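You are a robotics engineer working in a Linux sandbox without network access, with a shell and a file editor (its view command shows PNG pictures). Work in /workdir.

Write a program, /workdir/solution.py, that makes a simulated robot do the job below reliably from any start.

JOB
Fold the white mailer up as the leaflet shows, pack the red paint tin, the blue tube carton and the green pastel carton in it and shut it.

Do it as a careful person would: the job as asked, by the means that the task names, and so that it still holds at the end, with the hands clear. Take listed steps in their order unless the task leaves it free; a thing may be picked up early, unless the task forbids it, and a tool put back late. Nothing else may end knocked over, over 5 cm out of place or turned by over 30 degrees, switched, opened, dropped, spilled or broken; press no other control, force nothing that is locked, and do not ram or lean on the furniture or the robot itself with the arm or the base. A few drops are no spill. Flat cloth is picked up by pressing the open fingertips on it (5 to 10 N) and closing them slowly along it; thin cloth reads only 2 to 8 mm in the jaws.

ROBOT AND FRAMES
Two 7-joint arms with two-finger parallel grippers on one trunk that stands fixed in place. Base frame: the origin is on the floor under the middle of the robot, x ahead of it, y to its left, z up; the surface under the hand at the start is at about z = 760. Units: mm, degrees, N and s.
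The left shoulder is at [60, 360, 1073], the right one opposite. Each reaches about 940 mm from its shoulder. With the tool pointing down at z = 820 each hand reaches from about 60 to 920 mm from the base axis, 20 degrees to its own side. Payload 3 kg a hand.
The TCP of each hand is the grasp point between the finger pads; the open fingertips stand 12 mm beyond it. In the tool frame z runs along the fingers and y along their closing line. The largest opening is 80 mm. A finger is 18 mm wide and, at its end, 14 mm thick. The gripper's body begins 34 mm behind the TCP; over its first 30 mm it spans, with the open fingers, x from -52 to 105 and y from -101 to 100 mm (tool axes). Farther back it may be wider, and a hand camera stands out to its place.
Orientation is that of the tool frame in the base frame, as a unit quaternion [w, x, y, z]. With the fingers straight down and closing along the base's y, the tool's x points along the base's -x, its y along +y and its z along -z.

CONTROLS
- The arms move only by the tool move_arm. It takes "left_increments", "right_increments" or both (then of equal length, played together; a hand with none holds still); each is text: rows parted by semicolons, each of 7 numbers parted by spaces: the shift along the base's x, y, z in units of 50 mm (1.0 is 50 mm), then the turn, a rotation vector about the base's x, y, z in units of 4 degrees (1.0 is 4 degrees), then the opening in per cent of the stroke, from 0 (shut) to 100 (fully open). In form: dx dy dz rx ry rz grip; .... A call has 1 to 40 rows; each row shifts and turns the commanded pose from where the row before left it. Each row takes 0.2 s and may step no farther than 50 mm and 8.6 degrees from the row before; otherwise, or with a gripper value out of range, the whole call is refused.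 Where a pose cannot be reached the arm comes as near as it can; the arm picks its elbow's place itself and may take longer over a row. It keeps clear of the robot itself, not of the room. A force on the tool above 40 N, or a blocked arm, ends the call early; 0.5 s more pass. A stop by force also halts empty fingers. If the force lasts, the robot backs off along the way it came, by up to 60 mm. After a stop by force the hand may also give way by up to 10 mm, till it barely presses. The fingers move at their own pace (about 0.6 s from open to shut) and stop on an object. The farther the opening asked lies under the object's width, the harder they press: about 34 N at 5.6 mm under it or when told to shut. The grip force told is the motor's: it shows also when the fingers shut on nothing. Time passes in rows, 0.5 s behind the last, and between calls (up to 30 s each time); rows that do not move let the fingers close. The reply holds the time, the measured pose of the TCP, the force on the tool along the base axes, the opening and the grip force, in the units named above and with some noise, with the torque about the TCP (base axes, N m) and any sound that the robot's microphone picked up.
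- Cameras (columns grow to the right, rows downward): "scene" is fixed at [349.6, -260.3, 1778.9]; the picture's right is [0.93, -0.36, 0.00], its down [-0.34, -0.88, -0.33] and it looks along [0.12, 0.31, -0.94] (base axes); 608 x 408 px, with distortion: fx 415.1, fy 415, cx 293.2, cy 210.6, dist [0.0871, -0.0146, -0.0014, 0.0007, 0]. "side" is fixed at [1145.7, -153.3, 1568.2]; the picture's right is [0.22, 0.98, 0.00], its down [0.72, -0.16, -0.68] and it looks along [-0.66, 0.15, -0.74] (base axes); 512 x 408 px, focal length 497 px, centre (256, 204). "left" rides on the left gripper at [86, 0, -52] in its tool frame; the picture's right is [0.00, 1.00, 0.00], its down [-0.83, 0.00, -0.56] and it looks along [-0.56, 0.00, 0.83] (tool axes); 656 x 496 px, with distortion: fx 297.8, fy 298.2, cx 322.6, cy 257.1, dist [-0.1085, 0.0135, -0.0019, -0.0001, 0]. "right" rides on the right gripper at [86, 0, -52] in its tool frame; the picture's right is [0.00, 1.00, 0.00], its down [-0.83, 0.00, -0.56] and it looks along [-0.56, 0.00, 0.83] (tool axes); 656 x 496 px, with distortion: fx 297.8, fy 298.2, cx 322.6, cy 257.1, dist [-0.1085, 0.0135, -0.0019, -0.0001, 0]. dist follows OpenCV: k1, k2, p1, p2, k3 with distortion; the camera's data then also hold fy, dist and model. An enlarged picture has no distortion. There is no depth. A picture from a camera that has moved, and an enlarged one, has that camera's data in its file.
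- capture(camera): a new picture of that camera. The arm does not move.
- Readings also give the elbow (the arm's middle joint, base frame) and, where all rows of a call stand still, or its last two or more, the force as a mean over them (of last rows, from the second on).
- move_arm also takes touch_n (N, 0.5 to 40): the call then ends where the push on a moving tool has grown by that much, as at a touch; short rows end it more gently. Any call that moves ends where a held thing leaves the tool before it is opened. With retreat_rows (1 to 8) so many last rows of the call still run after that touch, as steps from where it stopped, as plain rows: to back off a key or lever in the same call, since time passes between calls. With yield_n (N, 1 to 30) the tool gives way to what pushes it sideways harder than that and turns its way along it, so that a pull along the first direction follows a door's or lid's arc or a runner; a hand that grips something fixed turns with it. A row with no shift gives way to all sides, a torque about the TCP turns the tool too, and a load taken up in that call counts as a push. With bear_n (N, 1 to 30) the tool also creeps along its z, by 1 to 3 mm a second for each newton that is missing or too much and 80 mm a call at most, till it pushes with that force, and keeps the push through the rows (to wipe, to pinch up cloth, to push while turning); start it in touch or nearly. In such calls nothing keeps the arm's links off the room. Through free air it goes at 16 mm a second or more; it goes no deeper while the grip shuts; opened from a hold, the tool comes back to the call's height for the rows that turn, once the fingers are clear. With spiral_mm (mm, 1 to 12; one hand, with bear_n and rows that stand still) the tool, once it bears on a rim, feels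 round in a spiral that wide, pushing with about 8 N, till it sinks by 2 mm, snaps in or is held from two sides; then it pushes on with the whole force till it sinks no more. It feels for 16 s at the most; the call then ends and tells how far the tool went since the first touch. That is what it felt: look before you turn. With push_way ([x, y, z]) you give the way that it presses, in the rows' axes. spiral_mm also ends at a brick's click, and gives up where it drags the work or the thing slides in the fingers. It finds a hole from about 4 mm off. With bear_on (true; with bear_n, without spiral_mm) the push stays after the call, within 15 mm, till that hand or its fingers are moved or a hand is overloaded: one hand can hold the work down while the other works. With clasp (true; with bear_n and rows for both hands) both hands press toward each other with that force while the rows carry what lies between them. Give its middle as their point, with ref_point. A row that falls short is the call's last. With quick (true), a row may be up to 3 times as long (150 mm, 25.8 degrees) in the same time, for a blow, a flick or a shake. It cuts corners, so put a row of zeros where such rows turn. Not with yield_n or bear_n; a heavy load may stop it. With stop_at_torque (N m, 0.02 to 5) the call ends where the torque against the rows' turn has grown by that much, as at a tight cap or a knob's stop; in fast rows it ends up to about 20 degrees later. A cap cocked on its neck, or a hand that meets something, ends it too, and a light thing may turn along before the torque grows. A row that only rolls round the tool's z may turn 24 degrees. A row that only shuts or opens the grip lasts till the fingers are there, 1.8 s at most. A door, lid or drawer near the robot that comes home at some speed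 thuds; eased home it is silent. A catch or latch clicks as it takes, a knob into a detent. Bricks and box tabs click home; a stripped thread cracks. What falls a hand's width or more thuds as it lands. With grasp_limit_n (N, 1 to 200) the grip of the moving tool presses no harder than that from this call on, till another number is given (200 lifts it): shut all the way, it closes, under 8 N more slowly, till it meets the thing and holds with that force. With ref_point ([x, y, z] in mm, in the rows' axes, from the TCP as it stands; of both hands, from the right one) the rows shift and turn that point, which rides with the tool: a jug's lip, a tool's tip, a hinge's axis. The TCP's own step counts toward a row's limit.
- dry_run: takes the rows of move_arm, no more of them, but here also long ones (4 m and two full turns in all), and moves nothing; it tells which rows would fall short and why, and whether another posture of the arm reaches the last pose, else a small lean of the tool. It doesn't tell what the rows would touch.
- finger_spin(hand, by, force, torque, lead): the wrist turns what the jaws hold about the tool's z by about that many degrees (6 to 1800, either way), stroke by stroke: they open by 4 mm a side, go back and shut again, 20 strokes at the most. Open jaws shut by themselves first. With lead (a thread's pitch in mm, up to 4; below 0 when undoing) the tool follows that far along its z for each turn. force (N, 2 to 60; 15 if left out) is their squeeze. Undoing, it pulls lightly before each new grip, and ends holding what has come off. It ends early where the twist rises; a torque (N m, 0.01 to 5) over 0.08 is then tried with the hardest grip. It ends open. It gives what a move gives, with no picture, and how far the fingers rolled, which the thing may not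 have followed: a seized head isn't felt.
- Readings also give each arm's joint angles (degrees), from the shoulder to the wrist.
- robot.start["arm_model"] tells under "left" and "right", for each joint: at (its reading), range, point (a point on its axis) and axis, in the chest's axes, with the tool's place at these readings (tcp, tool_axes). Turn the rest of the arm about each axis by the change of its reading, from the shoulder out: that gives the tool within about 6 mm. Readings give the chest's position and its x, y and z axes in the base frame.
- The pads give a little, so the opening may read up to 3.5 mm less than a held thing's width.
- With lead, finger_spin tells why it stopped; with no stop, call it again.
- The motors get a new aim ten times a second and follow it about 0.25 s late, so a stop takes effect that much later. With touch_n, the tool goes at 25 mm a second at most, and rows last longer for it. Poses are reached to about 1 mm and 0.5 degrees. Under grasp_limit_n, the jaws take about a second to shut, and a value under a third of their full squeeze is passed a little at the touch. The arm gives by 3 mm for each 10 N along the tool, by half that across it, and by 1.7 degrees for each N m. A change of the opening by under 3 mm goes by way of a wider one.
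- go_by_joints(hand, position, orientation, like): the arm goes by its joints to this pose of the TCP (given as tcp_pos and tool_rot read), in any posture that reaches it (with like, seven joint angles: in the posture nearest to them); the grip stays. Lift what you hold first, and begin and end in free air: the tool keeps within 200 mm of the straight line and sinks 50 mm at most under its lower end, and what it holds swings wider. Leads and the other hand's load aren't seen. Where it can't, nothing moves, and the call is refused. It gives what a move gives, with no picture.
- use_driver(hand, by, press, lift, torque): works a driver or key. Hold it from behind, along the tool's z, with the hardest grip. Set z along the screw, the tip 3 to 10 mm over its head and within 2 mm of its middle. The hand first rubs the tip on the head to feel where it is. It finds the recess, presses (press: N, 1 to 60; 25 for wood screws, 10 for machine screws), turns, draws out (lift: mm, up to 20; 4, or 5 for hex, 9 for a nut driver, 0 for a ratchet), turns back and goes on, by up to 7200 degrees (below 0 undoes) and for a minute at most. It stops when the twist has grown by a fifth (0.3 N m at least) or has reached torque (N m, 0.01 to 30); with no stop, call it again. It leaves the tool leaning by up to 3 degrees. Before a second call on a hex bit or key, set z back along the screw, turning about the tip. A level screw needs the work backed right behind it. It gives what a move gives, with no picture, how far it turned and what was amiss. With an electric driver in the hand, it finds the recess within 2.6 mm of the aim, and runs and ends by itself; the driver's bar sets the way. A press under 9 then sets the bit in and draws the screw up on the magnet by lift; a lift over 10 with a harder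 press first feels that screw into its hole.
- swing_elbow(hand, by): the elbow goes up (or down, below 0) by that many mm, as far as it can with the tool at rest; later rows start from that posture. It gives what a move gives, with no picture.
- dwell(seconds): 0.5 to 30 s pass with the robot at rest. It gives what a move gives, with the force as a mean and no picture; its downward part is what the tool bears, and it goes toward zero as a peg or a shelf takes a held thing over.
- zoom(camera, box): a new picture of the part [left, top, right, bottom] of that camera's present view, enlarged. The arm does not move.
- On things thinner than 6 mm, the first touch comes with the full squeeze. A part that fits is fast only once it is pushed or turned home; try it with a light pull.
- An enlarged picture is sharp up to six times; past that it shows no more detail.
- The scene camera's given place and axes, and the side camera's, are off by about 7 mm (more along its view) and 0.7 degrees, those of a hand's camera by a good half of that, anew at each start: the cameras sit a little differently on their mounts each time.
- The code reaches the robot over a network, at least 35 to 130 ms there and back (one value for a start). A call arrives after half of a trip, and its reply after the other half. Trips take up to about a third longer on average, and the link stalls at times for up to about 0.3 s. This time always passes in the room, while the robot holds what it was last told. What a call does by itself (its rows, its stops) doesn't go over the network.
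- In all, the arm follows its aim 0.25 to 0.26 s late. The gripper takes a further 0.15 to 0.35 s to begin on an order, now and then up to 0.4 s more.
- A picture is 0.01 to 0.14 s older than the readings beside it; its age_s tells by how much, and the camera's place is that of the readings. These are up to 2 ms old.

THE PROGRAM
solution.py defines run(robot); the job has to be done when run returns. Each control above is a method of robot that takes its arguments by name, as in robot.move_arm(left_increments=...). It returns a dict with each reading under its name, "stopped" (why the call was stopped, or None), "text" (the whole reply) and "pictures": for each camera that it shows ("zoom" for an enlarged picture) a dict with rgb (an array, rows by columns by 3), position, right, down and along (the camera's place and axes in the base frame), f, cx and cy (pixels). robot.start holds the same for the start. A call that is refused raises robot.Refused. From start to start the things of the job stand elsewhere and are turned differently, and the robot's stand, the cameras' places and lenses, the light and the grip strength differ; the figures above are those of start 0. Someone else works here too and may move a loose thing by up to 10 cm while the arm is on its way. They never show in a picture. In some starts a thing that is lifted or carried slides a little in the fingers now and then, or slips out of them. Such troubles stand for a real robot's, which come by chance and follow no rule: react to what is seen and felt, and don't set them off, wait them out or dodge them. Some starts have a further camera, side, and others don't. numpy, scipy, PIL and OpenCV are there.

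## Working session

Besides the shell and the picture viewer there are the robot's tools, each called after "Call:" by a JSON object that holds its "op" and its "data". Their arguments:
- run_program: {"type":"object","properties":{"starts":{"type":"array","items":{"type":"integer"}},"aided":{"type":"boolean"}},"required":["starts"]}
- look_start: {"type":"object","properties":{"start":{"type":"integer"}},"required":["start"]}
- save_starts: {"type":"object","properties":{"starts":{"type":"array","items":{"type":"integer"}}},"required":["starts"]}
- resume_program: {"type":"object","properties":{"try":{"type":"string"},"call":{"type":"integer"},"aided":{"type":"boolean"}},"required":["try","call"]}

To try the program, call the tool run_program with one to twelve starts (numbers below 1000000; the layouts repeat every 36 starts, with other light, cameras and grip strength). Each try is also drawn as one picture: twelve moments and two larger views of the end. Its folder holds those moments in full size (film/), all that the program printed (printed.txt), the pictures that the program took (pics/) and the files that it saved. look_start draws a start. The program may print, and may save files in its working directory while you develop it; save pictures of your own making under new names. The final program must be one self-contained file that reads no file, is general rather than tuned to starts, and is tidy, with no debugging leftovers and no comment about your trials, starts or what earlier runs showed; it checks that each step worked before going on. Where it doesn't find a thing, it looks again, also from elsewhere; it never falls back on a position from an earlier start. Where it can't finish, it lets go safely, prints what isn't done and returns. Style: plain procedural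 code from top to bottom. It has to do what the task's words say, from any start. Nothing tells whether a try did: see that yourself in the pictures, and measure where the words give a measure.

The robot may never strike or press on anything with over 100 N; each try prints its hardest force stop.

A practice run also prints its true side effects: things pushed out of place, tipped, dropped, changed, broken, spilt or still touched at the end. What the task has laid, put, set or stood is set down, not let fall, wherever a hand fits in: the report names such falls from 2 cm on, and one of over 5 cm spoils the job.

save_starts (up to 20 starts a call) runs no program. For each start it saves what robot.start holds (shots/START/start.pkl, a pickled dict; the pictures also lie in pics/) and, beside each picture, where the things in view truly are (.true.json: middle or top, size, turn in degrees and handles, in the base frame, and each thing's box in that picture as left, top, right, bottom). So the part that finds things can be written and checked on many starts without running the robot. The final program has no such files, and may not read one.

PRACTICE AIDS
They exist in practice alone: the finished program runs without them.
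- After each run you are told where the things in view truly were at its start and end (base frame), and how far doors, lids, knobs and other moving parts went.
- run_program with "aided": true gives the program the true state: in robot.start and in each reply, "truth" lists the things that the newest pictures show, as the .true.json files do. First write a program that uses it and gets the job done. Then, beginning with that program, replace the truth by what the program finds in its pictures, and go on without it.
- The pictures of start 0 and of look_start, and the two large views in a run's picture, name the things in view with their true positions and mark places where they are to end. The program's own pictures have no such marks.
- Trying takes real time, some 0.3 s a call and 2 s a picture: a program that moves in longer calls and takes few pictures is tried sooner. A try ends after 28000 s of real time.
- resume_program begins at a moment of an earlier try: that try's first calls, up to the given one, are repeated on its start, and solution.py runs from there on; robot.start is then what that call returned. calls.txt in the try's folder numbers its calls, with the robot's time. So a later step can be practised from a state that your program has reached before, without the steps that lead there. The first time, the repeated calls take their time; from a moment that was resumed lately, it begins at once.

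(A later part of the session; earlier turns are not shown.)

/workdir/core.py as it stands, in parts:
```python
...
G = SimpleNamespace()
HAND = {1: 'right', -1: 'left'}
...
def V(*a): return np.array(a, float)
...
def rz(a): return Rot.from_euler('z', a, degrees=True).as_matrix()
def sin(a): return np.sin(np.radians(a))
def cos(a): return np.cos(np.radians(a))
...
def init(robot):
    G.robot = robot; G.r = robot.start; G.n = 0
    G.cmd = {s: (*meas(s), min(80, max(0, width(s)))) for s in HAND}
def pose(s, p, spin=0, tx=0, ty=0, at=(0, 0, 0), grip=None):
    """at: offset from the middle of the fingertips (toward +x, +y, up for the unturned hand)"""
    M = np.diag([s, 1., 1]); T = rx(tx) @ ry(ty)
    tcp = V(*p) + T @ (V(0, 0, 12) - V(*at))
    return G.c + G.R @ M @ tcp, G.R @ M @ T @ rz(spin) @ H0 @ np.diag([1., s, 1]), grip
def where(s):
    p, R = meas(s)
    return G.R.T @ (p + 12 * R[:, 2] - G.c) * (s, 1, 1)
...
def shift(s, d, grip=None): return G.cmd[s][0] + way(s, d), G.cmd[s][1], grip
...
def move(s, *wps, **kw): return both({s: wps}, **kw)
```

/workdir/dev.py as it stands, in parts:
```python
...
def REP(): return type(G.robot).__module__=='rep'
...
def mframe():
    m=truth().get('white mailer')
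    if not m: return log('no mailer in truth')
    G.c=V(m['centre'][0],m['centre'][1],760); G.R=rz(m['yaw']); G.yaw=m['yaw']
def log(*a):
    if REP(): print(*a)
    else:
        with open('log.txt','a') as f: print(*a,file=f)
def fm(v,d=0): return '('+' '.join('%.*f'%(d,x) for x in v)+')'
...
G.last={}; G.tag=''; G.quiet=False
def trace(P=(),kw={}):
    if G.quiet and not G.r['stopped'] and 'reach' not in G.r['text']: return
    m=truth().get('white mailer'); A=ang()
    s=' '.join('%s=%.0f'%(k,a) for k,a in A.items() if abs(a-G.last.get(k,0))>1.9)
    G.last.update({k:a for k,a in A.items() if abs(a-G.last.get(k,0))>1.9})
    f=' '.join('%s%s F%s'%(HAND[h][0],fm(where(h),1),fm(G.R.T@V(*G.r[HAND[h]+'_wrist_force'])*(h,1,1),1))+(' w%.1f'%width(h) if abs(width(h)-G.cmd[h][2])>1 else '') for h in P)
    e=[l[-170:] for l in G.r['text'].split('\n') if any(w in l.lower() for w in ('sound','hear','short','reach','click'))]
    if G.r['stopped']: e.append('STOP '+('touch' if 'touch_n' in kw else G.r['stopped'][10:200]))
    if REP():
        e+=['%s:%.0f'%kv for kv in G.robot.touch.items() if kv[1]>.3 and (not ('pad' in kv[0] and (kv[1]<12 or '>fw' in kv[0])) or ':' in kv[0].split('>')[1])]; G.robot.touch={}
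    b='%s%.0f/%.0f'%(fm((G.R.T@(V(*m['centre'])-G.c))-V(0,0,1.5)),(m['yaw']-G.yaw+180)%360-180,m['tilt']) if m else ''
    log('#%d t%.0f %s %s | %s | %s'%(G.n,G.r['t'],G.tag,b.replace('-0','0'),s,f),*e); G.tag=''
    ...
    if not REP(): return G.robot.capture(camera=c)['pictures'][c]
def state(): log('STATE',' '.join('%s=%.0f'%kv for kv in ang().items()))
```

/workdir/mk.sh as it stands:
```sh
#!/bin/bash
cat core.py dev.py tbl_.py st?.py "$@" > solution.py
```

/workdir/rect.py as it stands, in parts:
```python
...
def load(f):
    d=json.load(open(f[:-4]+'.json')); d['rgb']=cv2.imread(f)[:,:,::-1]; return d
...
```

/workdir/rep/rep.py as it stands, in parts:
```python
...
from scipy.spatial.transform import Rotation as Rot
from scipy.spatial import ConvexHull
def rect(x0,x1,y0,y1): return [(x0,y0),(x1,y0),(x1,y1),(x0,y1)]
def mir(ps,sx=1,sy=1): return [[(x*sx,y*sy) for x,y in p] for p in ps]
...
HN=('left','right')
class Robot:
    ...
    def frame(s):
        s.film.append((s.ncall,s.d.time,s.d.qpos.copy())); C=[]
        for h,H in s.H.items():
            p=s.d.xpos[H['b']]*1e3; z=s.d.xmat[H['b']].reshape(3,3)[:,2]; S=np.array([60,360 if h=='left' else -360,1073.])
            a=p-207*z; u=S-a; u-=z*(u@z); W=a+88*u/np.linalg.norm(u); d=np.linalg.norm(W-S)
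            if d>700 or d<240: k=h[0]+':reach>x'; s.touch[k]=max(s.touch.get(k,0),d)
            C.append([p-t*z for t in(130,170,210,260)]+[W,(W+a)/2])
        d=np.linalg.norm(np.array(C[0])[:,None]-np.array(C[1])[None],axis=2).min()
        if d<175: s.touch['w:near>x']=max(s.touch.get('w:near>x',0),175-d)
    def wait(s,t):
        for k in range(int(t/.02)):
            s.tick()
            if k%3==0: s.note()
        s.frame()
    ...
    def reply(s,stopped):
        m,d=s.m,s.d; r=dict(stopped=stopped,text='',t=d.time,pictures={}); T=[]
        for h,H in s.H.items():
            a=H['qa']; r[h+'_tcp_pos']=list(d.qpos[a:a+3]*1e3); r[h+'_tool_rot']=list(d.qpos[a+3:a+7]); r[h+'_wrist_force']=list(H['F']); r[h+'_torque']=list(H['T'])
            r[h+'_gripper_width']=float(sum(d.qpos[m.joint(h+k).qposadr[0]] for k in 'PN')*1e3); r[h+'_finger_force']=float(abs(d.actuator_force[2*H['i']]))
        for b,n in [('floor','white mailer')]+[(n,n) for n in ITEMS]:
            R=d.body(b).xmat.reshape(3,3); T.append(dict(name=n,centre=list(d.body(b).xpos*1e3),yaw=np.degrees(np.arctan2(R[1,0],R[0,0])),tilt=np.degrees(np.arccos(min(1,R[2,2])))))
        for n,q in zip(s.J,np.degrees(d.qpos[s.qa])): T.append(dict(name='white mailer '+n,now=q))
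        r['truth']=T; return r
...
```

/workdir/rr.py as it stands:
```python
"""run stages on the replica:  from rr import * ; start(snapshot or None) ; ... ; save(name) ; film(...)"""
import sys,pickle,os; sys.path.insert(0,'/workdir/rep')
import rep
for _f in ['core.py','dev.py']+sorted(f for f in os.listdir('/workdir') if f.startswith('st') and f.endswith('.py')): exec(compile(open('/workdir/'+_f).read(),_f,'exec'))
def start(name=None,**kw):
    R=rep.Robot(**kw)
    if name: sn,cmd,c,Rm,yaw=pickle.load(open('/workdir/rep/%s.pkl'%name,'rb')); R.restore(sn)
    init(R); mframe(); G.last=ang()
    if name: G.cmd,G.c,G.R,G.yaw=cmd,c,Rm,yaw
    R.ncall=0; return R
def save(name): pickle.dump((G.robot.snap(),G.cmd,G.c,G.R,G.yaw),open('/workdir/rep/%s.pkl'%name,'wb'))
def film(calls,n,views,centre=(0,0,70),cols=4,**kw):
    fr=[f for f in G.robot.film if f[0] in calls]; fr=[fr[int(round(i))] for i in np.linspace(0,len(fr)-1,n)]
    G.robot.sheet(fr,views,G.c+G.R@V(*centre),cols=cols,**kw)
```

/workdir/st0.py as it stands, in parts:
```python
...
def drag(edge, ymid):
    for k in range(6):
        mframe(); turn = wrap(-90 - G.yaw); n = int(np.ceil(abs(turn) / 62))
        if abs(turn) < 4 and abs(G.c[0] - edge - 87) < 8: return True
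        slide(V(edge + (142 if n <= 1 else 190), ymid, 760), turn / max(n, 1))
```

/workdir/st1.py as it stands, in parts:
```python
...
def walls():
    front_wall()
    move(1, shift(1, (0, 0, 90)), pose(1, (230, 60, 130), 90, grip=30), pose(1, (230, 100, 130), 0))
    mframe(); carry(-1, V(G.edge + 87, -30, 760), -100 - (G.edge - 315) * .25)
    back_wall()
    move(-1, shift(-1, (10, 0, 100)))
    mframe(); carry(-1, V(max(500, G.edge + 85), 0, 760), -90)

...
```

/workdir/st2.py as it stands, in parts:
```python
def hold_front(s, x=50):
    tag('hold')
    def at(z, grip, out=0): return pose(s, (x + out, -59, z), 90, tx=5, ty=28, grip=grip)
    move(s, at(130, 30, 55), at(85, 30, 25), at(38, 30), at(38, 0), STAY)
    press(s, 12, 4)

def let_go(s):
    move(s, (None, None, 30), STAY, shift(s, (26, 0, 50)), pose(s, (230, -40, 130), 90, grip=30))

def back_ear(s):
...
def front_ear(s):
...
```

Call:
{"op": "resume_program", "data": {"try": "024_start0", "call": 63, "aided": true}}

```text
start 0: the program ran to its end; ended at 273 s after 41 calls; force stops 2, the hardest at 41 N; side effects: none; picture: runs/025_start0/film.png
truly, at the start (base frame, mm): white mailer middle [513.0, 66.0, 762.0], turned -82.0 degrees; red paint tin middle [487.0, 376.0, 769.0], turned -70.0 degrees; white mailer inside top [517.0, 67.0, 764.0], turned -82.0 degrees; blue tube carton middle [555.0, -341.0, 768.0], turned -64.0 degrees; green pastel carton middle [587.0, -187.0, 768.0], turned -100.0 degrees; white mailer right inner wall middle [539.0, -115.0, 763.0], turned to -0.0 degrees (shut 90.0, open 0.0); white mailer right wall top middle [535.0, -83.0, 763.0], turned to -0.0 degrees (shut 90.0, open 0.0); white mailer left inner wall middle [487.0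, 247.0, 762.0], turned to -0.0 degrees (shut 90.0, open 0.0); white mailer left wall top middle [492.0, 216.0, 762.0], turned to -0.0 degrees (shut 90.0, open 0.0); white mailer left back ear middle [579.0, 185.0, 763.0], turned to 0.0 degrees (shut 90.0, open 0.0); white mailer left outer wall middle [497.0, 183.0, 762.0], turned to -0.0 degrees (shut 90.0, open 0.0); white mailer right outer wall middle [530.0, -51.0, 763.0], turned to -0.0 degrees (shut 90.0, open 0.0); white mailer right back ear middle [610.0, -30.0, 763.0], turned to -0.0 degrees (shut 90.0, open 0.0); white mailer right front ear middle [447.0, -53.0, 762.0], turned to -0.0 degrees (shut 90.0, open 0.0); white mailer left lid wing middle [664.0, 187.0, 764.0], turned to 0.0 degrees (shut 90.0, open 0.0); white mailer left front ear middle [417.0, 162.0, 762.0], turned to 0.0 degrees (shut 90.0, open 0.0)
truly, at the end (base frame, mm): white mailer middle [498.0, 1.0, 761.0], turned -91.0 degrees; red paint tin middle [418.0, 360.0, 769.0], turned -72.0 degrees; white mailer inside top [502.0, 1.0, 763.0], turned -91.0 degrees; blue tube carton middle [566.0, -400.0, 768.0], turned 0.0 degrees; green pastel carton middle [449.0, -398.0, 768.0], turned -180.0 degrees; white mailer right front ear middle [432.0, -106.0, 788.0], turned to -11.8 degrees (shut 90.0, open 0.0); white mailer right outer wall middle [496.0, -116.0, 769.0], turned to 14.6 degrees (shut 90.0, open 0.0); white mailer right wall top middle [496.0, -147.0, 779.0], turned to 30.7 degrees (shut 90.0, open 0.0); white mailer right inner wall middle [495.0, -170.0, 802.0], turned to -0.0 degrees (shut 90.0, open 0.0); white mailer right back ear middle [555.0, -105.0, 792.0], turned to 30.9 degrees (shut 90.0, open 0.0); white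 mailer front wall middle [438.0, 2.0, 790.0], turned to 78.0 degrees (shut 90.0, open 0.0); white mailer right lid wing middle [611.0, -100.0, 856.0], turned to 0.1 degrees (shut 90.0, open 0.0); white mailer back wall middle [568.0, 0.0, 786.0], turned to 57.3 degrees (shut 90.0, open 0.0); white mailer left inner wall middle [502.0, 184.0, 762.0], turned to -0.0 degrees (shut 90.0, open 0.0); white mailer left wall top middle [501.0, 152.0, 762.0], turned to 0.2 degrees (shut 90.0, open 0.0); white mailer lid middle [613.0, -1.0, 855.0], turned to -0.3 degrees (shut 90.0, open 0.0)
truly, parts that move: white mailer right inner wall turns from 90 (shut) to 0 (open) degrees: -0 at the start, -0 to 12.7 on the way, -0 at the end; white mailer right wall top turns from 90 (shut) to 0 (open) degrees: -0 at the start, -0.1 to 77.1 on the way, 30.7 at the end; white mailer left inner wall turns from 90 (shut) to 0 (open) degrees: -0 at the start, -0 to 3.6 on the way, -0 at the end; white mailer left wall top turns from 90 (shut) to 0 (open) degrees: -0 at the start, -0.6 to 3.4 on the way, 0.2 at the end; white mailer left back ear turns from 90 (shut) to 0 (open) degrees: 0 at the start, -2.6 to 92.2 on the way, 60.5 at the end; white mailer left outer wall turns from 90 (shut) to 0 (open) degrees: -0 at the start, -2.2 to 0.4 on the way, 0.4 at the end; white mailer right outer wall turns from 90 (shut) to 0 (open) degrees: -0 at the start, -0.7 to 46.5 on the way, 14.6 at the end; white mailer right back ear turns from 90 (shut) to 0 (open) degrees: -0 at the start, -1.3 to 55.6 on the way, 30.9 at the end
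```

```bash
cd /workdir && ./lg 1 170
```

```text
== /workdir/runs/025_start0
#67 t183 be (2 -3 0)0/0 | bw=77 fw=85 lbe=92 | l(66.0 16.1 37.6) F(0.5 0.1 0.5) STOP  row 19 (left hand): the arm was blocked (arm near the other arm); the commanded pose
STATE bw=69 fw=85 lbe=61 lfe=78 liw=0 low=0 lwt=-0 rbe=25 rfe=-9 row=0 rwt=0
#74 t202 side (1 0 0)0/0 | bw=69 lfe=78 | l(230.7 -8.1 6.2) F(1.4 -0.7 -0.4)
#75 t203  (1 0 0)0/0 |  | l(230.4 -8.0 0.6) F(0.8 -0.3 0.2) STOP touch
#76 t205  (1 0 0)0/0 | lbe=61 | l(224.0 -7.4 1.0) F(1.8 0.4 -0.2)
#77 t206  (2 0 0)0/0 |  | l(223.2 -7.2 1.0) F(1.7 1.5 0.1)
#78 t208  (2 0 0)0/0 |  | l(222.9 -7.6 1.1) F(3.0 1.6 -0.9)
#79 t211  (4 0 0)0/0 | liw=4 lwt=3 | l(217.8 -7.8 14.9) F(10.5 1.2 1.0)
#80 t214  (0 0 0)0/0 | liw=-0 lwt=0 | l(176.4 -12.1 60.1) F(1.7 -0.5 0.6)
#81 t220  (1 0 0)0/0 |  | l(72.4 -10.6 94.5) F(0.0 -1.0 0.4)
#82 t223  (1 -1 0)-1/0 | fw=88 | l(65.5 -5.2 47.6) F(-0.3 0.9 25.6)
#83 t225  (2 -1 0)-1/0 |  | l(67.9 -1.8 45.9) F(0.6 0.8 4.0) w35.7 STOP  row 5 (left hand): the force on the tool passed its limit at 41 N (the readings are from after th
#84 t227  (2 -1 0)-1/0 | lfe=91 | l(67.3 -0.1 44.9) F(0.2 1.2 9.2)
#85 t229  (1 -1 0)-1/0 | lfe=101 | l(68.5 -1.0 44.5) F(1.3 -0.5 8.0)
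#86 t232  (1 1 0)-1/0 | fw=86 lfe=78 | l(68.7 -0.9 112.0) F(0.7 0.0 -0.3)
STATE bw=68 fw=86 lbe=61 lfe=78 llw=1 low=0 lid=0 rbe=25 rfe=-9 row=0 rwt=0
#87 t235  (1 1 0)-1/0 | fw=79 | r(232.4 -39.3 132.4) F(0.6 -0.5 -0.6)
#91 t244 side (0 -1 0)0/0 | fw=85 | r(231.0 -7.7 6.0) F(0.2 0.6 -0.2)
#92 t245  (0 -1 0)0/0 |  | r(230.7 -8.0 0.3) F(-0.0 0.3 1.3) STOP touch
#93 t247  (0 -1 0)0/0 |  | r(225.3 -8.3 0.9) F(0.5 0.1 -0.9)
#94 t248  (0 -1 0)0/0 |  | r(224.8 -8.3 0.6) F(3.9 1.3 -0.7)
#95 t251  (-2 -1 0)0/0 | riw=7 rwt=7 | r(217.3 -8.3 14.8) F(7.7 0.1 1.2)
#96 t254  (-2 0 0)1/0 | bw=55 rbe=31 rfe=-17 riw=13 row=21 rwt=27 | r(177.8 -13.2 59.7) F(0.4 -0.4 -0.9)
#97 t259  (-1 1 0)1/0 | bw=48 rbe=56 rfe=-21 riw=10 row=46 rwt=77 | r(79.8 -16.2 97.1) F(0.3 1.0 0.0) right hand out of reach, approached as far as the arm can: row 22 (r
#98 t260  (-1 0 0)0/0 | rbe=37 rfe=-18 riw=0 row=26 rwt=37 | r(80.5 -16.2 95.8) F(0.2 -0.3 -0.9) right hand out of reach, approached as far as the arm can: row 1 (row 1: 
#99 t265  (-1 0 0)0/0 | bw=56 rbe=32 row=22 rwt=32 | r(102.7 -21.1 36.2) F(0.6 0.8 0.1)
#100 t266  (-1 0 0)0/0 | rfe=-12 row=12 | r(102.4 -21.6 19.3) F(0.7 0.3 0.1)
#101 t269  (-1 0 0)0/0 |  | r(104.2 -21.4 19.5) F(-0.5 -0.2 -1.2)
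#102 t270  (-1 -1 0)0/0 |  | r(104.7 -22.4 64.1) F(0.1 -0.6 1.4) right hand out of reach, approached as far as the arm can: row 4 (row 4: joint 6, 7 at its end (1 is at t
STATE bw=57 fw=85 lbe=60 lfe=78 low=0 lwt=0 rbe=31 rfe=-12 riw=-0 row=13 rwt=31
#103 t273  (-1 -1 0)0/0 | fw=78 row=15 | l(231.3 -42.3 129.3) F(-1.1 0.7 -0.6)
```

View /workdir/runs/025_start0/film.png

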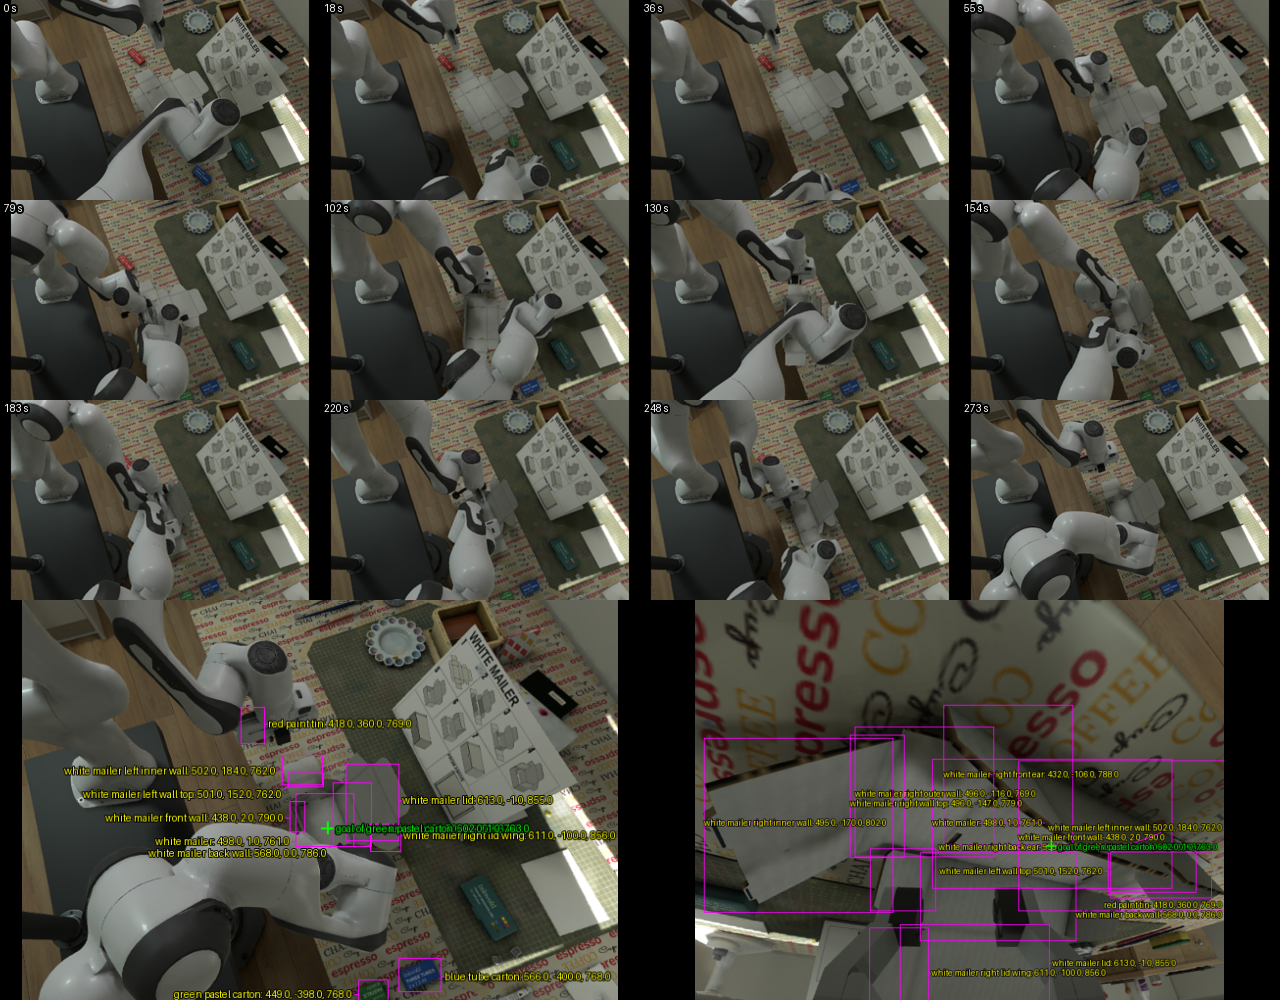

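```bash
cd /workdir && sed -n '60,70p' runs/025_start0/calls.txt; cat runs/025_start0/printed.txt | head; grep -n "^#10[2]\|^#97" runs/025_start0/log.txt; python3 -c "
import pickle
s=pickle.load(open('shots/0/start.pkl','rb')); import pprint; pprint.pprint(s['arm_model']['right'],width=200); print(s.keys())"
```

```text
60 161.8 s move_arm
61 163.7 s move_arm
62 165.1 s move_arm
63 168.4 s move_arm
64 172.2 s move_arm
65 173.6 s move_arm
66 176.3 s move_arm
67 183.2 s move_arm
68 186.5 s move_arm
69 187.6 s move_arm
70 189.4 s move_arm
24:#97 t259  (-1 1 0)1/0 | bw=48 rbe=56 rfe=-21 riw=10 row=46 rwt=77 | r(79.8 -16.2 97.1) F(0.3 1.0 0.0) right hand out of reach, approached as far as the arm can: row 22 (row 22: joint 6, 7 at its end (1 is at the shoulder); short by 3.0 mm and 6.0 degrees)
29:#102 t270  (-1 -1 0)0/0 |  | r(104.7 -22.4 64.1) F(0.1 -0.6 1.4) right hand out of reach, approached as far as the arm can: row 4 (row 4: joint 6, 7 at its end (1 is at the shoulder); short by 24.0 mm and 0.0 degrees)
{'at': [13.66, -4.42, 5.04, 124.9, 0.45, 59.49, 18.47],
 'axis': [[0.0, 0.0, 1.0], [-0.2361, 0.9717, 0.0], [-0.0748, -0.0182, 0.997], [-0.3203, 0.9473, -0.0068], [0.8173, 0.2727, -0.5076], [-0.3165, 0.9486, 0.0], [0.0001, 0.0, -1.0]],
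 'point': [[60.0, -360.0, 0.0], [60.0, -360.0, 0.0], [36.4, -365.7, 315.1], [114.3, -339.4, 321.4], [467.6, -220.8, 197.6], [467.6, -220.8, 197.6], [551.1, -192.9, 90.6]],
 'range': [[-164.0, 164.0], [-99.0, 99.0], [-164.0, 164.0], [6.0, 174.0], [-164.0, 164.0], [-33.0, 179.0], [-209.0, 119.0]],
 'slides': [False, False, False, False, False, False, False],
 'tcp': [551.1, -192.9, -9.4],
 'tool_axes': [[-1.0, 0.0002, -0.0001], [0.0002, 1.0, 0.0], [0.0001, 0.0, -1.0]]}
dict_keys(['stopped', 'text', 't', 'left_tcp_pos', 'left_tool_rot', 'left_wrist_force', 'left_torque', 'left_gripper_width', 'left_finger_force', 'left_joint angles', 'left_elbow', 'right_tcp_pos', 'right_tool_rot', 'right_wrist_force', 'right_torque', 'right_gripper_width', 'right_finger_force', 'right_joint angles', 'right_elbow', 'chest position', 'chest axes', 'pictures', 'arm_model'])
```

```bash
cd /workdir
python3 - <<'E'
s=open('dev.py').read()
s=s.replace("def trace(P=(),kw={}):\n","""G.dump=[]
def dump():
    import pickle
    if not REP(): pickle.dump(G.dump,open('dump.pkl','wb'))
def joints(s): return fm(G.r.get(HAND[s]+'_joint angles',()))
def trace(P=(),kw={}):
    G.dump.append(dict({k:v for k,v in G.r.items() if k!='pictures'},n=G.n,tag=G.tag,c=G.c,R=G.R,cmd=dict(G.cmd),hands=list(P),kw=kw))
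""")
s=s.replace("def state(): log(","def state(): dump(); log(")
open('dev.py','w').write(s)
E
cat > e9.py <<'E'
def J(t): log(t,'R',joints(1),'L',joints(-1),fm(where(1)),fm(where(-1)),(G.r['stopped'] or '')[10:70])
def ear_path(s,out=1):
    def at(a, r, spin, lean, out, grip, off=1.5):
        p = V(85, 57, 34) + r * V(cos(a), -sin(a), 0) + off * V(sin(a), cos(a), 0)
        return pose(s, p, spin, tx=lean * cos(spin), ty=lean * sin(spin) + out, at=rz(spin) @ V(grip / 2, 9, 0), grip=grip)
    return [at(*k) for k in ((0, 34, 90, 25, 0, 80),(60, 32, 35, 22, 0, 52), (80, 31, 12, 16, 6*out, 40), (100, 30, 0, 14, 10*out, 36),(140, 31, 0, 15, 10*out, 36), (162, 32, 0, 16, 10*out, 36))]
def run(robot):
    init(robot); G.c=V(500,0,770); G.R=rz(-90); G.yaw=-90; G.quiet=True; J('start')
    def hold(s,x=50,tx=5,ty=28): move(s,pose(s,(x+60,-59,130),90,tx=tx,ty=ty,grip=30),pose(s,(x,-59,38),90,tx=tx,ty=ty,grip=0))
    def ear(s):
        p=ear_path(s); move(s,(p[0][0]+V(0,0,70),*p[0][1:]),p[0]); J(' ear0')
        move(s,*p[1:],step=12); J(' ear1')
        move(s,shift(s,(60,0,20)),(p[0][0]+V(0,0,70),*p[0][1:]))
    move(-1,pose(-1,(260,0,150),90))
    hold(1); J('hold'); ear(-1)
    G.r=robot.swing_elbow(hand='right',by=-80); J('swing'); log(G.r['text'][:200]); ear(-1)
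    hold(1,tx=-10); J('tx-10'); ear(-1)
    hold(1,ty=40); J('ty40'); ear(-1)
    move(1,pose(1,(260,0,150),90)); hold(-1); J('holdL'); ear(1)
    s=1
    def at(p, spin, lean, roll): return pose(s, p, spin, roll, lean)
    for k in (((230,-8,20),95,0,0),((217,-8,30),90,16,18),((200,-10,50),88,34,4),((178,-12,70),88,40,0),((140,-12,95),90,27,10),((105,-12,110),90,14,18),((75,-10,105),90,10,18),((70,-10,105),45,10,10),((70,-10,95),0,10,0),((70,-8,40),0,0,0)):
        move(s,at(*k),step=10); J('side')
    dump()
E
./mk.sh e9.py
```

```text
(no output)
```

Call:
{"op": "run_program", "data": {"starts": [0]}}

```text
start 0: the program ran to its end; ended at 77 s after 32 calls; force stops 0; side effects: none; picture: runs/026_start0/film.png
truly, at the start (base frame, mm): white mailer middle [513.0, 66.0, 762.0], turned -82.0 degrees; red paint tin middle [487.0, 376.0, 769.0], turned -70.0 degrees; white mailer inside top [517.0, 67.0, 764.0], turned -82.0 degrees; blue tube carton middle [555.0, -341.0, 768.0], turned -64.0 degrees; green pastel carton middle [587.0, -187.0, 768.0], turned -100.0 degrees; white mailer right inner wall middle [539.0, -115.0, 763.0], turned to -0.0 degrees (shut 90.0, open 0.0); white mailer right wall top middle [535.0, -83.0, 763.0], turned to -0.0 degrees (shut 90.0, open 0.0); white mailer left inner wall middle [487.0, 247.0, 762.0], turned to -0.0 degrees (shut 90.0, open 0.0); white mailer left wall top middle [492.0, 216.0, 762.0], turned to -0.0 degrees (shut 90.0, open 0.0); white mailer left back ear middle [579.0, 185.0, 763.0], turned to 0.0 degrees (shut 90.0, open 0.0); white mailer left outer wall middle [497.0, 183.0, 762.0], turned to -0.0 degrees (shut 90.0, open 0.0); white mailer right outer wall middle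 [530.0, -51.0, 763.0], turned to -0.0 degrees (shut 90.0, open 0.0); white mailer right back ear middle [610.0, -30.0, 763.0], turned to -0.0 degrees (shut 90.0, open 0.0); white mailer right front ear middle [447.0, -53.0, 762.0], turned to -0.0 degrees (shut 90.0, open 0.0); white mailer left lid wing middle [664.0, 187.0, 764.0], turned to 0.0 degrees (shut 90.0, open 0.0); white mailer left front ear middle [417.0, 162.0, 762.0], turned to 0.0 degrees (shut 90.0, open 0.0)
truly, at the end (base frame, mm): white mailer middle [513.0, 66.0, 762.0], turned -82.0 degrees; red paint tin middle [487.0, 376.0, 769.0], turned -70.0 degrees; white mailer inside top [517.0, 67.0, 764.0], turned -82.0 degrees; blue tube carton middle [555.0, -341.0, 768.0], turned -64.0 degrees; green pastel carton middle [587.0, -187.0, 768.0], turned -100.0 degrees; white mailer front wall middle [431.0, 54.0, 762.0], turned to 0.0 degrees (shut 90.0, open 0.0); white mailer right outer wall middle [530.0, -51.0, 763.0], turned to -0.0 degrees (shut 90.0, open 0.0); white mailer right wall top middle [535.0, -83.0, 763.0], turned to -0.0 degrees (shut 90.0, open 0.0); white mailer right front ear middle [447.0, -53.0, 762.0], turned to -0.0 degrees (shut 90.0, open 0.0); white mailer right inner wall middle [539.0, -115.0, 763.0], turned to -0.0 degrees (shut 90.0, open 0.0); white mailer left front ear middle [417.0, 162.0, 762.0], turned to 0.0 degrees (shut 90.0, open 0.0); white mailer right back ear middle [610.0, -30.0, 763.0], turned to -0.0 degrees (shut 90.0, open 0.0); white mailer left outer wall middle [497.0, 183.0, 762.0], turned to -0.0 degrees (shut 90.0, open 0.0); white mailer back wall middle [596.0, 78.0, 763.0], turned to 0.0 degrees (shut 90.0, open 0.0); white mailer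 left wall top middle [492.0, 216.0, 762.0], turned to -0.0 degrees (shut 90.0, open 0.0); white mailer left back ear middle [579.0, 185.0, 763.0], turned to 0.0 degrees (shut 90.0, open 0.0)
truly, parts that move: white mailer right inner wall turns from 90 (shut) to 0 (open) degrees: -0 at the start, -0 to -0 on the way, -0 at the end; white mailer right wall top turns from 90 (shut) to 0 (open) degrees: -0 at the start, -0 to -0 on the way, -0 at the end; white mailer left inner wall turns from 90 (shut) to 0 (open) degrees: -0 at the start, -0 to -0 on the way, -0 at the end; white mailer left wall top turns from 90 (shut) to 0 (open) degrees: -0 at the start, -0 to -0 on the way, -0 at the end; white mailer left back ear turns from 90 (shut) to 0 (open) degrees: 0 at the start, 0 to 0 on the way, 0 at the end; white mailer left outer wall turns from 90 (shut) to 0 (open) degrees: -0 at the start, -0 to -0 on the way, -0 at the end; white mailer right outer wall turns from 90 (shut) to 0 (open) degrees: -0 at the start, -0 to -0 on the way, -0 at the end; white mailer right back ear turns from 90 (shut) to 0 (open) degrees: -0 at the start, -0 to -0 on the way, -0 at the end
```

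```bash
cd /workdir && ./lg 1 200 | grep -v '^#'
```

```text
== /workdir/runs/026_start0
start R (14 -4 5 125 0 60 18) L (6 -11 6 129 1 62 11) (193 51 282) (256 37 299) 
hold R (39 18 2 140 90 17 -137) L (12 -4 0 146 0 38 -77) (50 -62 37) (260 -1 151) 
 ear0 R (39 18 2 140 90 17 -137) L (13 22 12 135 56 22 -118) (51 -62 37) (126 17 32) 
 ear1 R (39 18 2 140 90 17 -137) L (42 27 -5 133 21 1 17) (50 -62 37) (38 37 34) 
swing R (109 45 -68 141 106 53 -130) L (-47 29 65 141 -4 20 -72) (50 -62 37) (129 19 99) 
t: 19.7
left_tcp_pos: [519.5, 133.8, 879.4]
left_tool_rot: [0.154, 0.69, 0.69, -0.155]
left_wrist_force: [-0.4, 0.7, 0.1]
left_torque: [-0.02, 0.0, 0.0]
left_gripper_width: 79.9
left_finger_force: 0.1
 ear0 R (109 45 -68 141 106 53 -130) L (-33 36 49 140 -9 11 -71) (50 -62 37) (127 19 30) 
 ear1 R (109 45 -68 141 106 53 -130) L (40 27 -4 134 10 1 26) (50 -62 37) (37 36 35) 
tx-10 R (98 43 -66 135 90 65 -118) L (-50 32 68 141 -15 20 -63) (51 -57 42) (126 18 101) 
 ear0 R (99 43 -66 135 90 65 -118) L (-36 39 51 139 -21 12 -63) (51 -57 41) (129 19 27) 
 ear1 R (98 43 -66 135 90 65 -118) L (46 27 -8 132 28 2 11) (51 -57 41) (37 37 37) 
ty40 R (99 40 -63 142 114 59 -143) L (-36 20 58 141 20 21 -89) (50 -58 34) (126 18 101) 
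 ear0 R (99 40 -63 142 114 59 -143) L (-25 31 45 140 13 11 -88) (49 -58 34) (127 19 29) 
 ear1 R (99 40 -63 142 114 59 -143) L (56 29 -15 130 48 5 -4) (49 -58 34) (37 35 33) 
holdL R (106 48 -94 142 59 61 -118) L (21 19 20 139 86 12 -136) (261 -1 150) (51 -58 37) 
 ear0 R (87 45 -64 133 91 58 -131) L (21 19 20 139 86 12 -136) (127 15 33) (51 -57 37) 
 ear1 R (12 26 26 139 53 -9 -65) L (21 19 20 139 86 12 -136) (93 11 30) (51 -57 37) 
side R (3 18 12 146 -11 18 -70) L (21 19 20 139 86 12 -136) (230 -7 20) (51 -57 37) 
side R (-22 23 33 156 -6 -16 -80) L (21 19 20 139 86 12 -136) (217 -8 29) (51 -57 37) 
side R (-63 42 63 151 -17 8 -79) L (21 19 20 139 86 12 -136) (200 -10 50) (51 -57 37) 
side R (-67 47 69 149 -15 14 -78) L (21 19 20 139 86 12 -136) (179 -11 70) (51 -57 37) 
side R (-53 28 68 152 -15 2 -68) L (21 19 20 139 86 12 -136) (140 -11 94) (51 -57 37) 
side R (-10 9 37 152 -14 -1 -53) L (21 19 20 139 86 12 -136) (104 -12 109) (51 -57 37) 
side R (16 10 12 146 -29 4 -35) L (21 19 20 139 86 12 -136) (75 -10 104) (51 -57 37) 
side R (13 10 20 144 -0 13 -14) L (21 19 20 139 86 12 -136) (70 -10 104) (51 -57 37) 
side R (17 13 16 138 11 25 22) L (21 19 20 139 86 12 -136) (69 -10 94) (51 -57 37) 
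side R (29 21 4 133 -4 26 37) L (21 19 20 139 86 12 -136) (70 -7 40) (51 -57 37) 
```

```bash
cd /workdir
cat > rep/arm.py <<'E'
import numpy as np, pickle
from scipy.spatial.transform import Rotation as Rot
AM=pickle.load(open('/workdir/shots/0/start.pkl','rb'))['arm_model']; CH=np.array([0,0,1073.])
def rot(a,t):
    K=np.array([[0,-a[2],a[1]],[a[2],0,-a[0]],[-a[1],a[0],0]]); return np.eye(3)+np.sin(t)*K+(1-np.cos(t))*K@K
class Arm:
    def __init__(s,h):
        m=AM[h]; s.at=np.array(m['at']); s.ax=np.array(m['axis']); s.ax/=np.linalg.norm(s.ax,axis=1)[:,None]; s.pt=np.array(m['point'])+CH; s.tcp=np.array(m['tcp'])+CH; s.R0=np.array(m['tool_axes']).T
        s.rng=np.array(m['range']); s.q=s.at.copy()
    def fk(s,q):
        R=np.eye(3); t=np.zeros(3); A=[]; P=[]
        for i in range(7):
            a=R@s.ax[i]; p=R@s.pt[i]+t; A.append(a); P.append(p); Q=rot(a,np.radians(q[i]-s.at[i])); R=Q@R; t=Q@(t-p)+p
        return R@s.tcp+t,R@s.R0,np.array(A),np.array(P)
    def ik(s,p,R,W=np.ones(7),k=0,nom=None,L=300,lam=3.,n=8):
        q=s.q.copy()
        for it in range(n):
            x,Q,A,P=s.fk(q); e=np.r_[p-x,L*Rot.from_matrix(R@Q.T).as_rotvec()]
            J=np.vstack([np.cross(A,x-P).T,L*A.T])*W; Ji=J.T@np.linalg.inv(J@J.T+lam**2*np.eye(6)); dq=Ji@e
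            if k and it==0: dq+=(np.eye(7)-Ji@J)@(k*np.radians(nom-q))
            q=np.clip(q+np.degrees(W*dq),*s.rng.T)
            if np.linalg.norm(e)<.05 and it: break
        s.q=q; return np.linalg.norm(e)
E
cat > a1.py <<'E'
import sys; sys.path.insert(0,'rep'); from arm import *
import glob
np.set_printoptions(precision=0,suppress=True,linewidth=150)
D=pickle.load(open(glob.glob('runs/026_start0/**/dump.pkl',recursive=True)[0],'rb'))
def q2R(q): return Rot.from_quat([q[1], q[2], q[3], q[0]]).as_matrix()
A=Arm('right')
for d in D[::6]:
    p,R,_,P=A.fk(np.array(d['right_joint angles'])); print(p-d['right_tcp_pos'],np.degrees(Rot.from_matrix(R@q2R(d['right_tool_rot']).T).magnitude()),P[3]-d['right_elbow'])
for k in (0,.03):
  for a,b in zip(D[-11:-1],D[-10:]):
    A.q=np.array(a['right_joint angles']); p0,R0=a['cmd'][1][:2]; p1,R1=b['cmd'][1][:2]; rv=Rot.from_matrix(R1@R0.T).as_rotvec(); n=max(int(np.ceil(max(np.linalg.norm(p1-p0)/10,np.degrees(np.linalg.norm(rv))/8))),1)
    for t in np.linspace(0,1,n+1)[1:]: A.ik(p0+(p1-p0)*t,Rot.from_rotvec(rv*t).as_matrix()@R0,k=k,nom=A.at)
    print(k,A.q,np.array(b['right_joint angles']),np.array(b['right_elbow']))
E
python3 a1.py
```

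```text
[ 0. -1. -0.] 0.174643188515352 [ 1.  1. -1.]
[-0. -0.  0.] 0.1714815173899538 [ 1.  0. -1.]
[-0. -1. -0.] 0.08349123053502734 [ 4.  0. -2.]
[ 0. -0.  0.] 0.06520059460206176 [0. 1. 2.]
[ 1. -0.  0.] 0.16417270880202758 [-2.  1. -2.]
[-0. -0.  0.] 0.05726572682080673 [-1.  1.  0.]
0 [  3.  17.  12. 146. -11.  18. -70.] [  3.  18.  12. 146. -11.  18. -70.] [ 231. -334. 1349.]
0 [-23.  23.  34. 156.  -4. -16. -82.] [-22.  23.  33. 156.  -6. -16. -80.] [ 252. -389. 1336.]
0 [-63.  43.  63. 150. -20.   9. -76.] [-63.  42.  63. 151. -17.   8. -79.] [ 232. -540. 1282.]
0 [-67.  48.  69. 149. -15.  14. -78.] [-67.  47.  69. 149. -15.  14. -78.] [ 232. -564. 1267.]
0 [-54.  28.  69. 153. -15.   2. -69.] [-53.  28.  68. 152. -15.   2. -68.] [ 225. -453. 1342.]
0 [ -9.   9.  35. 152. -14.  -1. -53.] [-10.   9.  37. 152. -14.  -1. -53.] [ 182. -328. 1376.]
0 [ 17.  10.  12. 147. -28.   4. -36.] [ 16.  10.  12. 146. -29.   4. -35.] [ 182. -308. 1370.]
0 [ 14.  10.  19. 144.  -1.  13. -13.] [ 13.  10.  20. 144.  -0.  13. -14.] [ 184. -304. 1370.]
0 [ 17.  13.  16. 138.  12.  25.  22.] [ 17.  13.  16. 138.  11.  25.  22.] [ 194. -294. 1363.]
0 [ 26.  21.   7. 133.  -6.  26.  38.] [ 29.  21.   4. 133.  -4.  26.  37.] [ 224. -264. 1338.]
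0.03 [  2.  17.  13. 146. -13.  18. -69.] [  3.  18.  12. 146. -11.  18. -70.] [ 231. -334. 1349.]
0.03 [-22.  23.  33. 156.  -7. -16. -79.] [-22.  23.  33. 156.  -6. -16. -80.] [ 252. -389. 1336.]
0.03 [-64.  43.  63. 150. -24.   9. -74.] [-63.  42.  63. 151. -17.   8. -79.] [ 232. -540. 1282.]
0.03 [-67.  48.  69. 149. -17.  14. -77.] [-67.  47.  69. 149. -15.  14. -78.] [ 232. -564. 1267.]
0.03 [-54.  28.  68. 152. -19.   2. -65.] [-53.  28.  68. 152. -15.   2. -68.] [ 225. -453. 1342.]
0.03 [-11.   9.  36. 152. -18.  -1. -50.] [-10.   9.  37. 152. -14.  -1. -53.] [ 182. -328. 1376.]
0.03 [ 16.  10.  13. 147. -29.   4. -35.] [ 16.  10.  12. 146. -29.   4. -35.] [ 182. -308. 1370.]
0.03 [ 13.  10.  20. 144.  -1.  13. -13.] [ 13.  10.  20. 144.  -0.  13. -14.] [ 184. -304. 1370.]
0.03 [ 17.  13.  16. 138.  12.  25.  22.] [ 17.  13.  16. 138.  11.  25.  22.] [ 194. -294. 1363.]
0.03 [ 27.  21.   7. 133.  -6.  26.  38.] [ 29.  21.   4. 133.  -4.  26.  37.] [ 224. -264. 1338.]
```

```bash
cd /workdir && cat >> rep/arm.py <<'E'
def balls(arm,q=None):
    x,R,A,P=arm.fk(arm.q if q is None else q); W=P[4]; f=A[4]; b=A[5]; z=R[:,2]; B=[]
    def seg(n,a,c,r,k): B.extend((n,a+(c-a)*t,r) for t in np.linspace(0,1,k))
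    seg('up',P[0],P[3],65,4); seg('el',P[3]-70*A[3],P[3]+70*A[3],58,3); seg('fa',W-330*f,W-220*f,58,3); seg('fb',W-200*f+70*b,W+80*b,42,6); seg('w5',W-5*b,W+75*b,52,3)
    seg('w6',P[6]-35*z,P[6]+60*z,48,4)
    for h in (55,85): seg('hb',x-h*z-80*R[:,1],x-h*z+80*R[:,1],24,7)
    seg('cam',x-64*z+96*R[:,0],x-64*z+96*R[:,0],22,1); seg('blk',x-62*z-36*R[:,0],x-62*z-36*R[:,0],22,1); seg('fin',x,x-25*z,20,2)
    return [n for n,_,_ in B],np.array([p for _,p,_ in B]),np.array([r for _,_,r in B])
def gap(L,Rr,ql=None,qr=None):
    n1,p1,r1=balls(L,ql); n2,p2,r2=balls(Rr,qr); d=np.linalg.norm(p1[:,None]-p2[None],axis=2)-r1[:,None]-r2[None]; i,j=np.unravel_index(d.argmin(),d.shape)
    return d.min(),n1[i]+'-'+n2[j]
E
python3 - <<'E'
s=open('/workdir/rep/rep.py').read()
s=s.replace("from scipy.spatial import ConvexHull","from scipy.spatial import ConvexHull\nfrom arm import Arm, gap")
a=s.index("        s.film.append((s.ncall"); b=s.index("    def wait(s,t)")
s=s[:a]+'''        s.film.append((s.ncall,s.d.time,s.d.qpos.copy()))
        for h,H in s.H.items():
            A=s.A[h]; A.q=H.get('j',A.at); e=A.ik(s.d.xpos[H['b']]*1e3,s.d.xmat[H['b']].reshape(3,3)); H['j']=A.q.copy()
            def warn(k,v): s.touch[k]=max(s.touch.get(k,0),v)
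            if e>1: warn(h[0]+':miss>x',e)
            m=np.minimum(A.q-A.rng[:,0],A.rng[:,1]-A.q); m[3]-=15
            if m.min()<12: warn(h[0]+':lim>j%d'%(m.argmin()+1),12-m.min())
            if A.q[5]<12: warn(h[0]+':low>j6',12-A.q[5])
        d,n=gap(s.A['left'],s.A['right'])
        if d<45: s.touch['w:near>'+n]=max(s.touch.get('w:near>'+n,0),45-d)
'''+s[b:]
s=s.replace("        s.H={}\n","        s.H={}; s.A={h:Arm(h) for h in HN}\n")
s=s.replace("r[h+'_torque']=list(H['T'])","r[h+'_torque']=list(H['T']); r[h+'_joint angles']=list(H.get('j',s.A[h].at))")
open('/workdir/rep/rep.py','w').write(s)
E
cat > a2.py <<'E'
import sys; sys.path.insert(0,'rep'); from arm import *
import glob
D=pickle.load(open(glob.glob('runs/%s*/**/dump.pkl'%sys.argv[1],recursive=True)[0],'rb'))
L,R=Arm('left'),Arm('right')
print(' '.join('%d:%.0f%s'%(d['n'],*g) for d in D for g in [gap(L,R,np.array(d['left_joint angles']),np.array(d['right_joint angles']))] if g[0]<60))
E
python3 a2.py 026
cat > t1.py <<'E'
from rr import *
KW=dict(edge=365,mat=1,mu_f=.6,mu_t=.35)
R=start(c=(513,66),yaw=-82,items=((560,480,0),(560,-430,0),(560,-520,0)),**KW); G.edge=365; drag(365,0); mframe(); walls(); state(); save('B'); print(joints(1),joints(-1))
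move(1, pose(1, (230, 120, 260)), pose(1, (260, 30, 130), 90))
mframe(); hold_front(-1); back_ear(1); front_ear(1); let_go(-1);  print(joints(1),joints(-1))
mframe(); hold_front(1); back_ear(-1); print(joints(1),joints(-1))
E
python3 t1.py | grep -v STATE | sed 's/|.*F([^)]*)//' | grep 'near\|j[0-9]\|miss\|^('
```

```text
4:5hb-hb 7:4hb-hb 11:10hb-w6 15:17hb-hb 20:10fa-hb 28:56fa-w6 29:47fa-hb 30:50blk-hb 31:17w6-hb
#5 t13  (54 -63 0)-6/0  l:lim>j4:4 r:padP>riw:13 r:padN>riw:13 l:padN>liw:13 l:low>j6:0 r:lim>j4:4
#6 t18 F (0 0 0)0/0  l:lim>j4:11 r:lim>j4:3 l:lim>j7:12 l:low>j6:4 l:miss>x:5 w:near>fb-hb:9
#7 t20  (0 0 0)0/0  l:lim>j7:12 l:low>j6:4 w:near>fb-hb:9
#8 t22  (0 1 0)0/0  r:padN>floor:17 r:padP>row:14 l:lim>j7:12 l:low>j6:4 w:near>fb-hb:12
#9 t25  (0 1 0)0/0  r:padP>row:12 l:lim>j7:9 l:low>j6:4 w:near>fb-hb:11 l:lim>j4:2
#10 t31  (0 1 0)-1/0  r:padN>floor:15 r:padP>row:14 l:lim>j4:2 l:low>j6:1 w:near>fb-hb:35 l:lim>j7:1
#11 t34  (0 2 0)-1/0  l:low>j6:1 w:near>fb-hb:36 l:lim>j7:6 l:lim>j4:8 w:near>hb-w5:33
#12 t40  (0 2 0)-1/0  l:lim>j4:8 w:near>hb-w5:31
#13 t44 carry (0 -1 0)0/0  w2.9 l:lim>j4:7
#23 t74  (0 -3 0)-1/0  r:finP>tf:11 l:padP>liw:13 r:lim>j4:4 r:low>j6:12
#24 t79  (0 -3 0)-1/0  r:lim>j4:4 r:low>j6:11
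(-1 -6 21 131 3 54 40) (16 11 23 141 -19 25 -34)
#29 t92 hold (0 -1 0)0/0  w2.9 l:lim>j4:4 l:low>j6:15
#30 t94  (0 -1 0)0/0  w2.9 l:low>j6:15
#31 t96 be (0 -1 0)0/0  l:low>j6:15
#32 t102  (0 -1 0)0/0  l:low>j6:15 r:low>j6:35 w:near>fa-hb:40 r:lim>j6:2 w:near>w6-hb:18 w:near>fa-cam:43
#33 t104  (0 -1 0)0/0  l:low>j6:15 r:lim>j6:3 r:low>j6:36 w:near>fa-cam:43
#34 t105  (1 -1 0)0/0  l:low>j6:15 r:lim>j6:8 r:low>j6:41 w:near>fa-cam:28
#35 t106 fe (1 -1 0)0/0  l:low>j6:15 r:lim>j6:12 r:low>j6:45 r:miss>x:8 w:near>fa-hb:37
#36 t112  (1 -1 0)0/0  l:low>j6:15 r:lim>j6:12 r:low>j6:45 w:near>fa-hb:35 r:finP>rfe:6 r:miss>x:13 w:near>fa-cam:44
#37 t113  (1 -2 0)0/0  l:low>j6:15 r:miss>x:5 r:lim>j6:12 r:low>j6:45 w:near>fa-cam:41 r:finP>rfe:2 w:near>fa-hb:13
#38 t115  (1 -2 0)0/0  l:low>j6:15 r:lim>j6:12 r:low>j6:45 w:near>fa-hb:11 r:miss>x:20
#39 t117  (1 -1 0)0/0  l:low>j6:15 r:miss>x:19 r:lim>j6:12 r:low>j6:45 l:lim>j4:6 r:lim>j5:12
(-9 31 42 116 164 -33 -140) (-9 -4 28 152 4 32 -75)
#40 t121 hold (0 -1 0)0/0  w2.9 l:lim>j4:5 r:miss>x:10 r:lim>j6:12 r:low>j6:45 r:lim>j7:12
#41 t123  (0 -1 0)0/0  w2.9 l:lim>j4:5 r:lim>j7:3 r:low>j6:27
#42 t125 be (0 -1 0)0/0  l:lim>j4:4 r:lim>j7:3 r:low>j6:27
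#43 t131  (-1 -1 0)0/0  r:lim>j7:3 r:low>j6:27 l:low>j6:26 w:near>fa-fin:68 w:near>fa-w6:55
#44 t133  (-1 -1 0)0/0  l:low>j6:8 r:lim>j7:3 r:low>j6:27 w:near>fa-fin:55
#45 t134  (-1 -1 0)0/0  l:low>j6:7 r:lim>j7:3 r:low>j6:27 w:near>fa-w6:23
(-15 41 56 124 134 -15 -200) (56 14 -18 141 52 8 -13)
```

```bash
cd /workdir && sed -i 's/m\[3\]-=15/m[3]=min(A.q[3]-21,174-A.q[3])/' rep/rep.py && cat > a3.py <<'E'
import sys; sys.path.insert(0,'rep'); from arm import *
np.set_printoptions(precision=0,suppress=True,linewidth=150)
DOWN=np.diag([-1.,1,-1])
def swivel(A,q,s):
    x,R,a,P=A.fk(q); u=P[4]-P[0]; u/=np.linalg.norm(u); e=P[3]-P[0]; e-=u*(e@u); up=np.array([0,0,1.])-u*u[2]; up/=np.linalg.norm(up)
    return s*np.degrees(np.arctan2(e@np.cross(u,up),e@up))
def solve(A,p,R,psi,s):
    A.q=A.at.copy(); x,Q,_,_=A.fk(A.q); A.q[:3]+=(-20*s,10,20*s)
    rv=Rot.from_matrix(R@Q.T).as_rotvec()
    for t in list(np.linspace(0,1,40))+[1]*60:
        A.ik(x+(p-x)*t,Rot.from_rotvec(rv*t).as_matrix()@Q)
        xx,_,a,P=A.fk(A.q); J=np.vstack([np.cross(a,xx-P).T,300*a.T]); n=np.linalg.svd(J)[2][-1]
        d=swivel(A,A.q+n,s)-swivel(A,A.q,s); A.q=A.q+n*np.clip((psi-swivel(A,A.q,s))/d*.5,-5,5)
    A.ik(p,R); return A.q
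if __name__=='__main__':
  A=Arm('right')
  for x in (300,450,600,750):
    for psi in (0,25,45,65):
        q=solve(A,np.array([x,-50,812.]),DOWN,psi,1); print(x,psi,q,A.fk(q)[3][3])
E
python3 a3.py
```

```text
300 0 [ 52.   9.  -0. 157.   0.  14.  52.] [ 141. -256. 1372.]
300 25 [-23.  28.  64. 152. -60.  29.  95.] [ 253. -363. 1336.]
300 45 [-35.  47.  74. 150. -77.  46. 103.] [ 307. -435. 1273.]
300 65 [-40.  66.  78. 149. -87.  64. 106.] [ 338. -490. 1185.]
450 0 [ 39.  20.  -0. 137.   0.  23.  38.] [ 206. -244. 1341.]
450 25 [-16.  33.  50. 134. -49.  34.  72.] [ 286. -361. 1309.]
450 45 [-32.  50.  66. 131. -69.  49.  83.] [ 325. -434. 1249.]
450 65 [-39.  68.  75. 130. -82.  65.  87.] [ 345. -487. 1169.]
600 0 [ 30.  35.  -0. 111.   0.  35.  30.] [ 274. -237. 1287.]
600 25 [ -6.  43.  38. 108. -39.  42.  54.] [ 327. -339. 1260.]
600 45 [-22.  57.  57. 106. -60.  54.  65.] [ 354. -402. 1210.]
600 65 [-30.  72.  71. 105. -76.  68.  70.] [ 367. -445. 1144.]
750 0 [24. 57. -0. 69.  0. 54. 24.] [ 342. -233. 1178.]
750 25 [  5.  61.  29.  68. -30.  58.  37.] [ 366. -291. 1163.]
750 45 [ -5.  69.  49.  67. -51.  65.  45.] [ 379. -326. 1134.]
750 65 [-11.  80.  67.  65. -70.  74.  49.] [ 385. -348. 1098.]
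```

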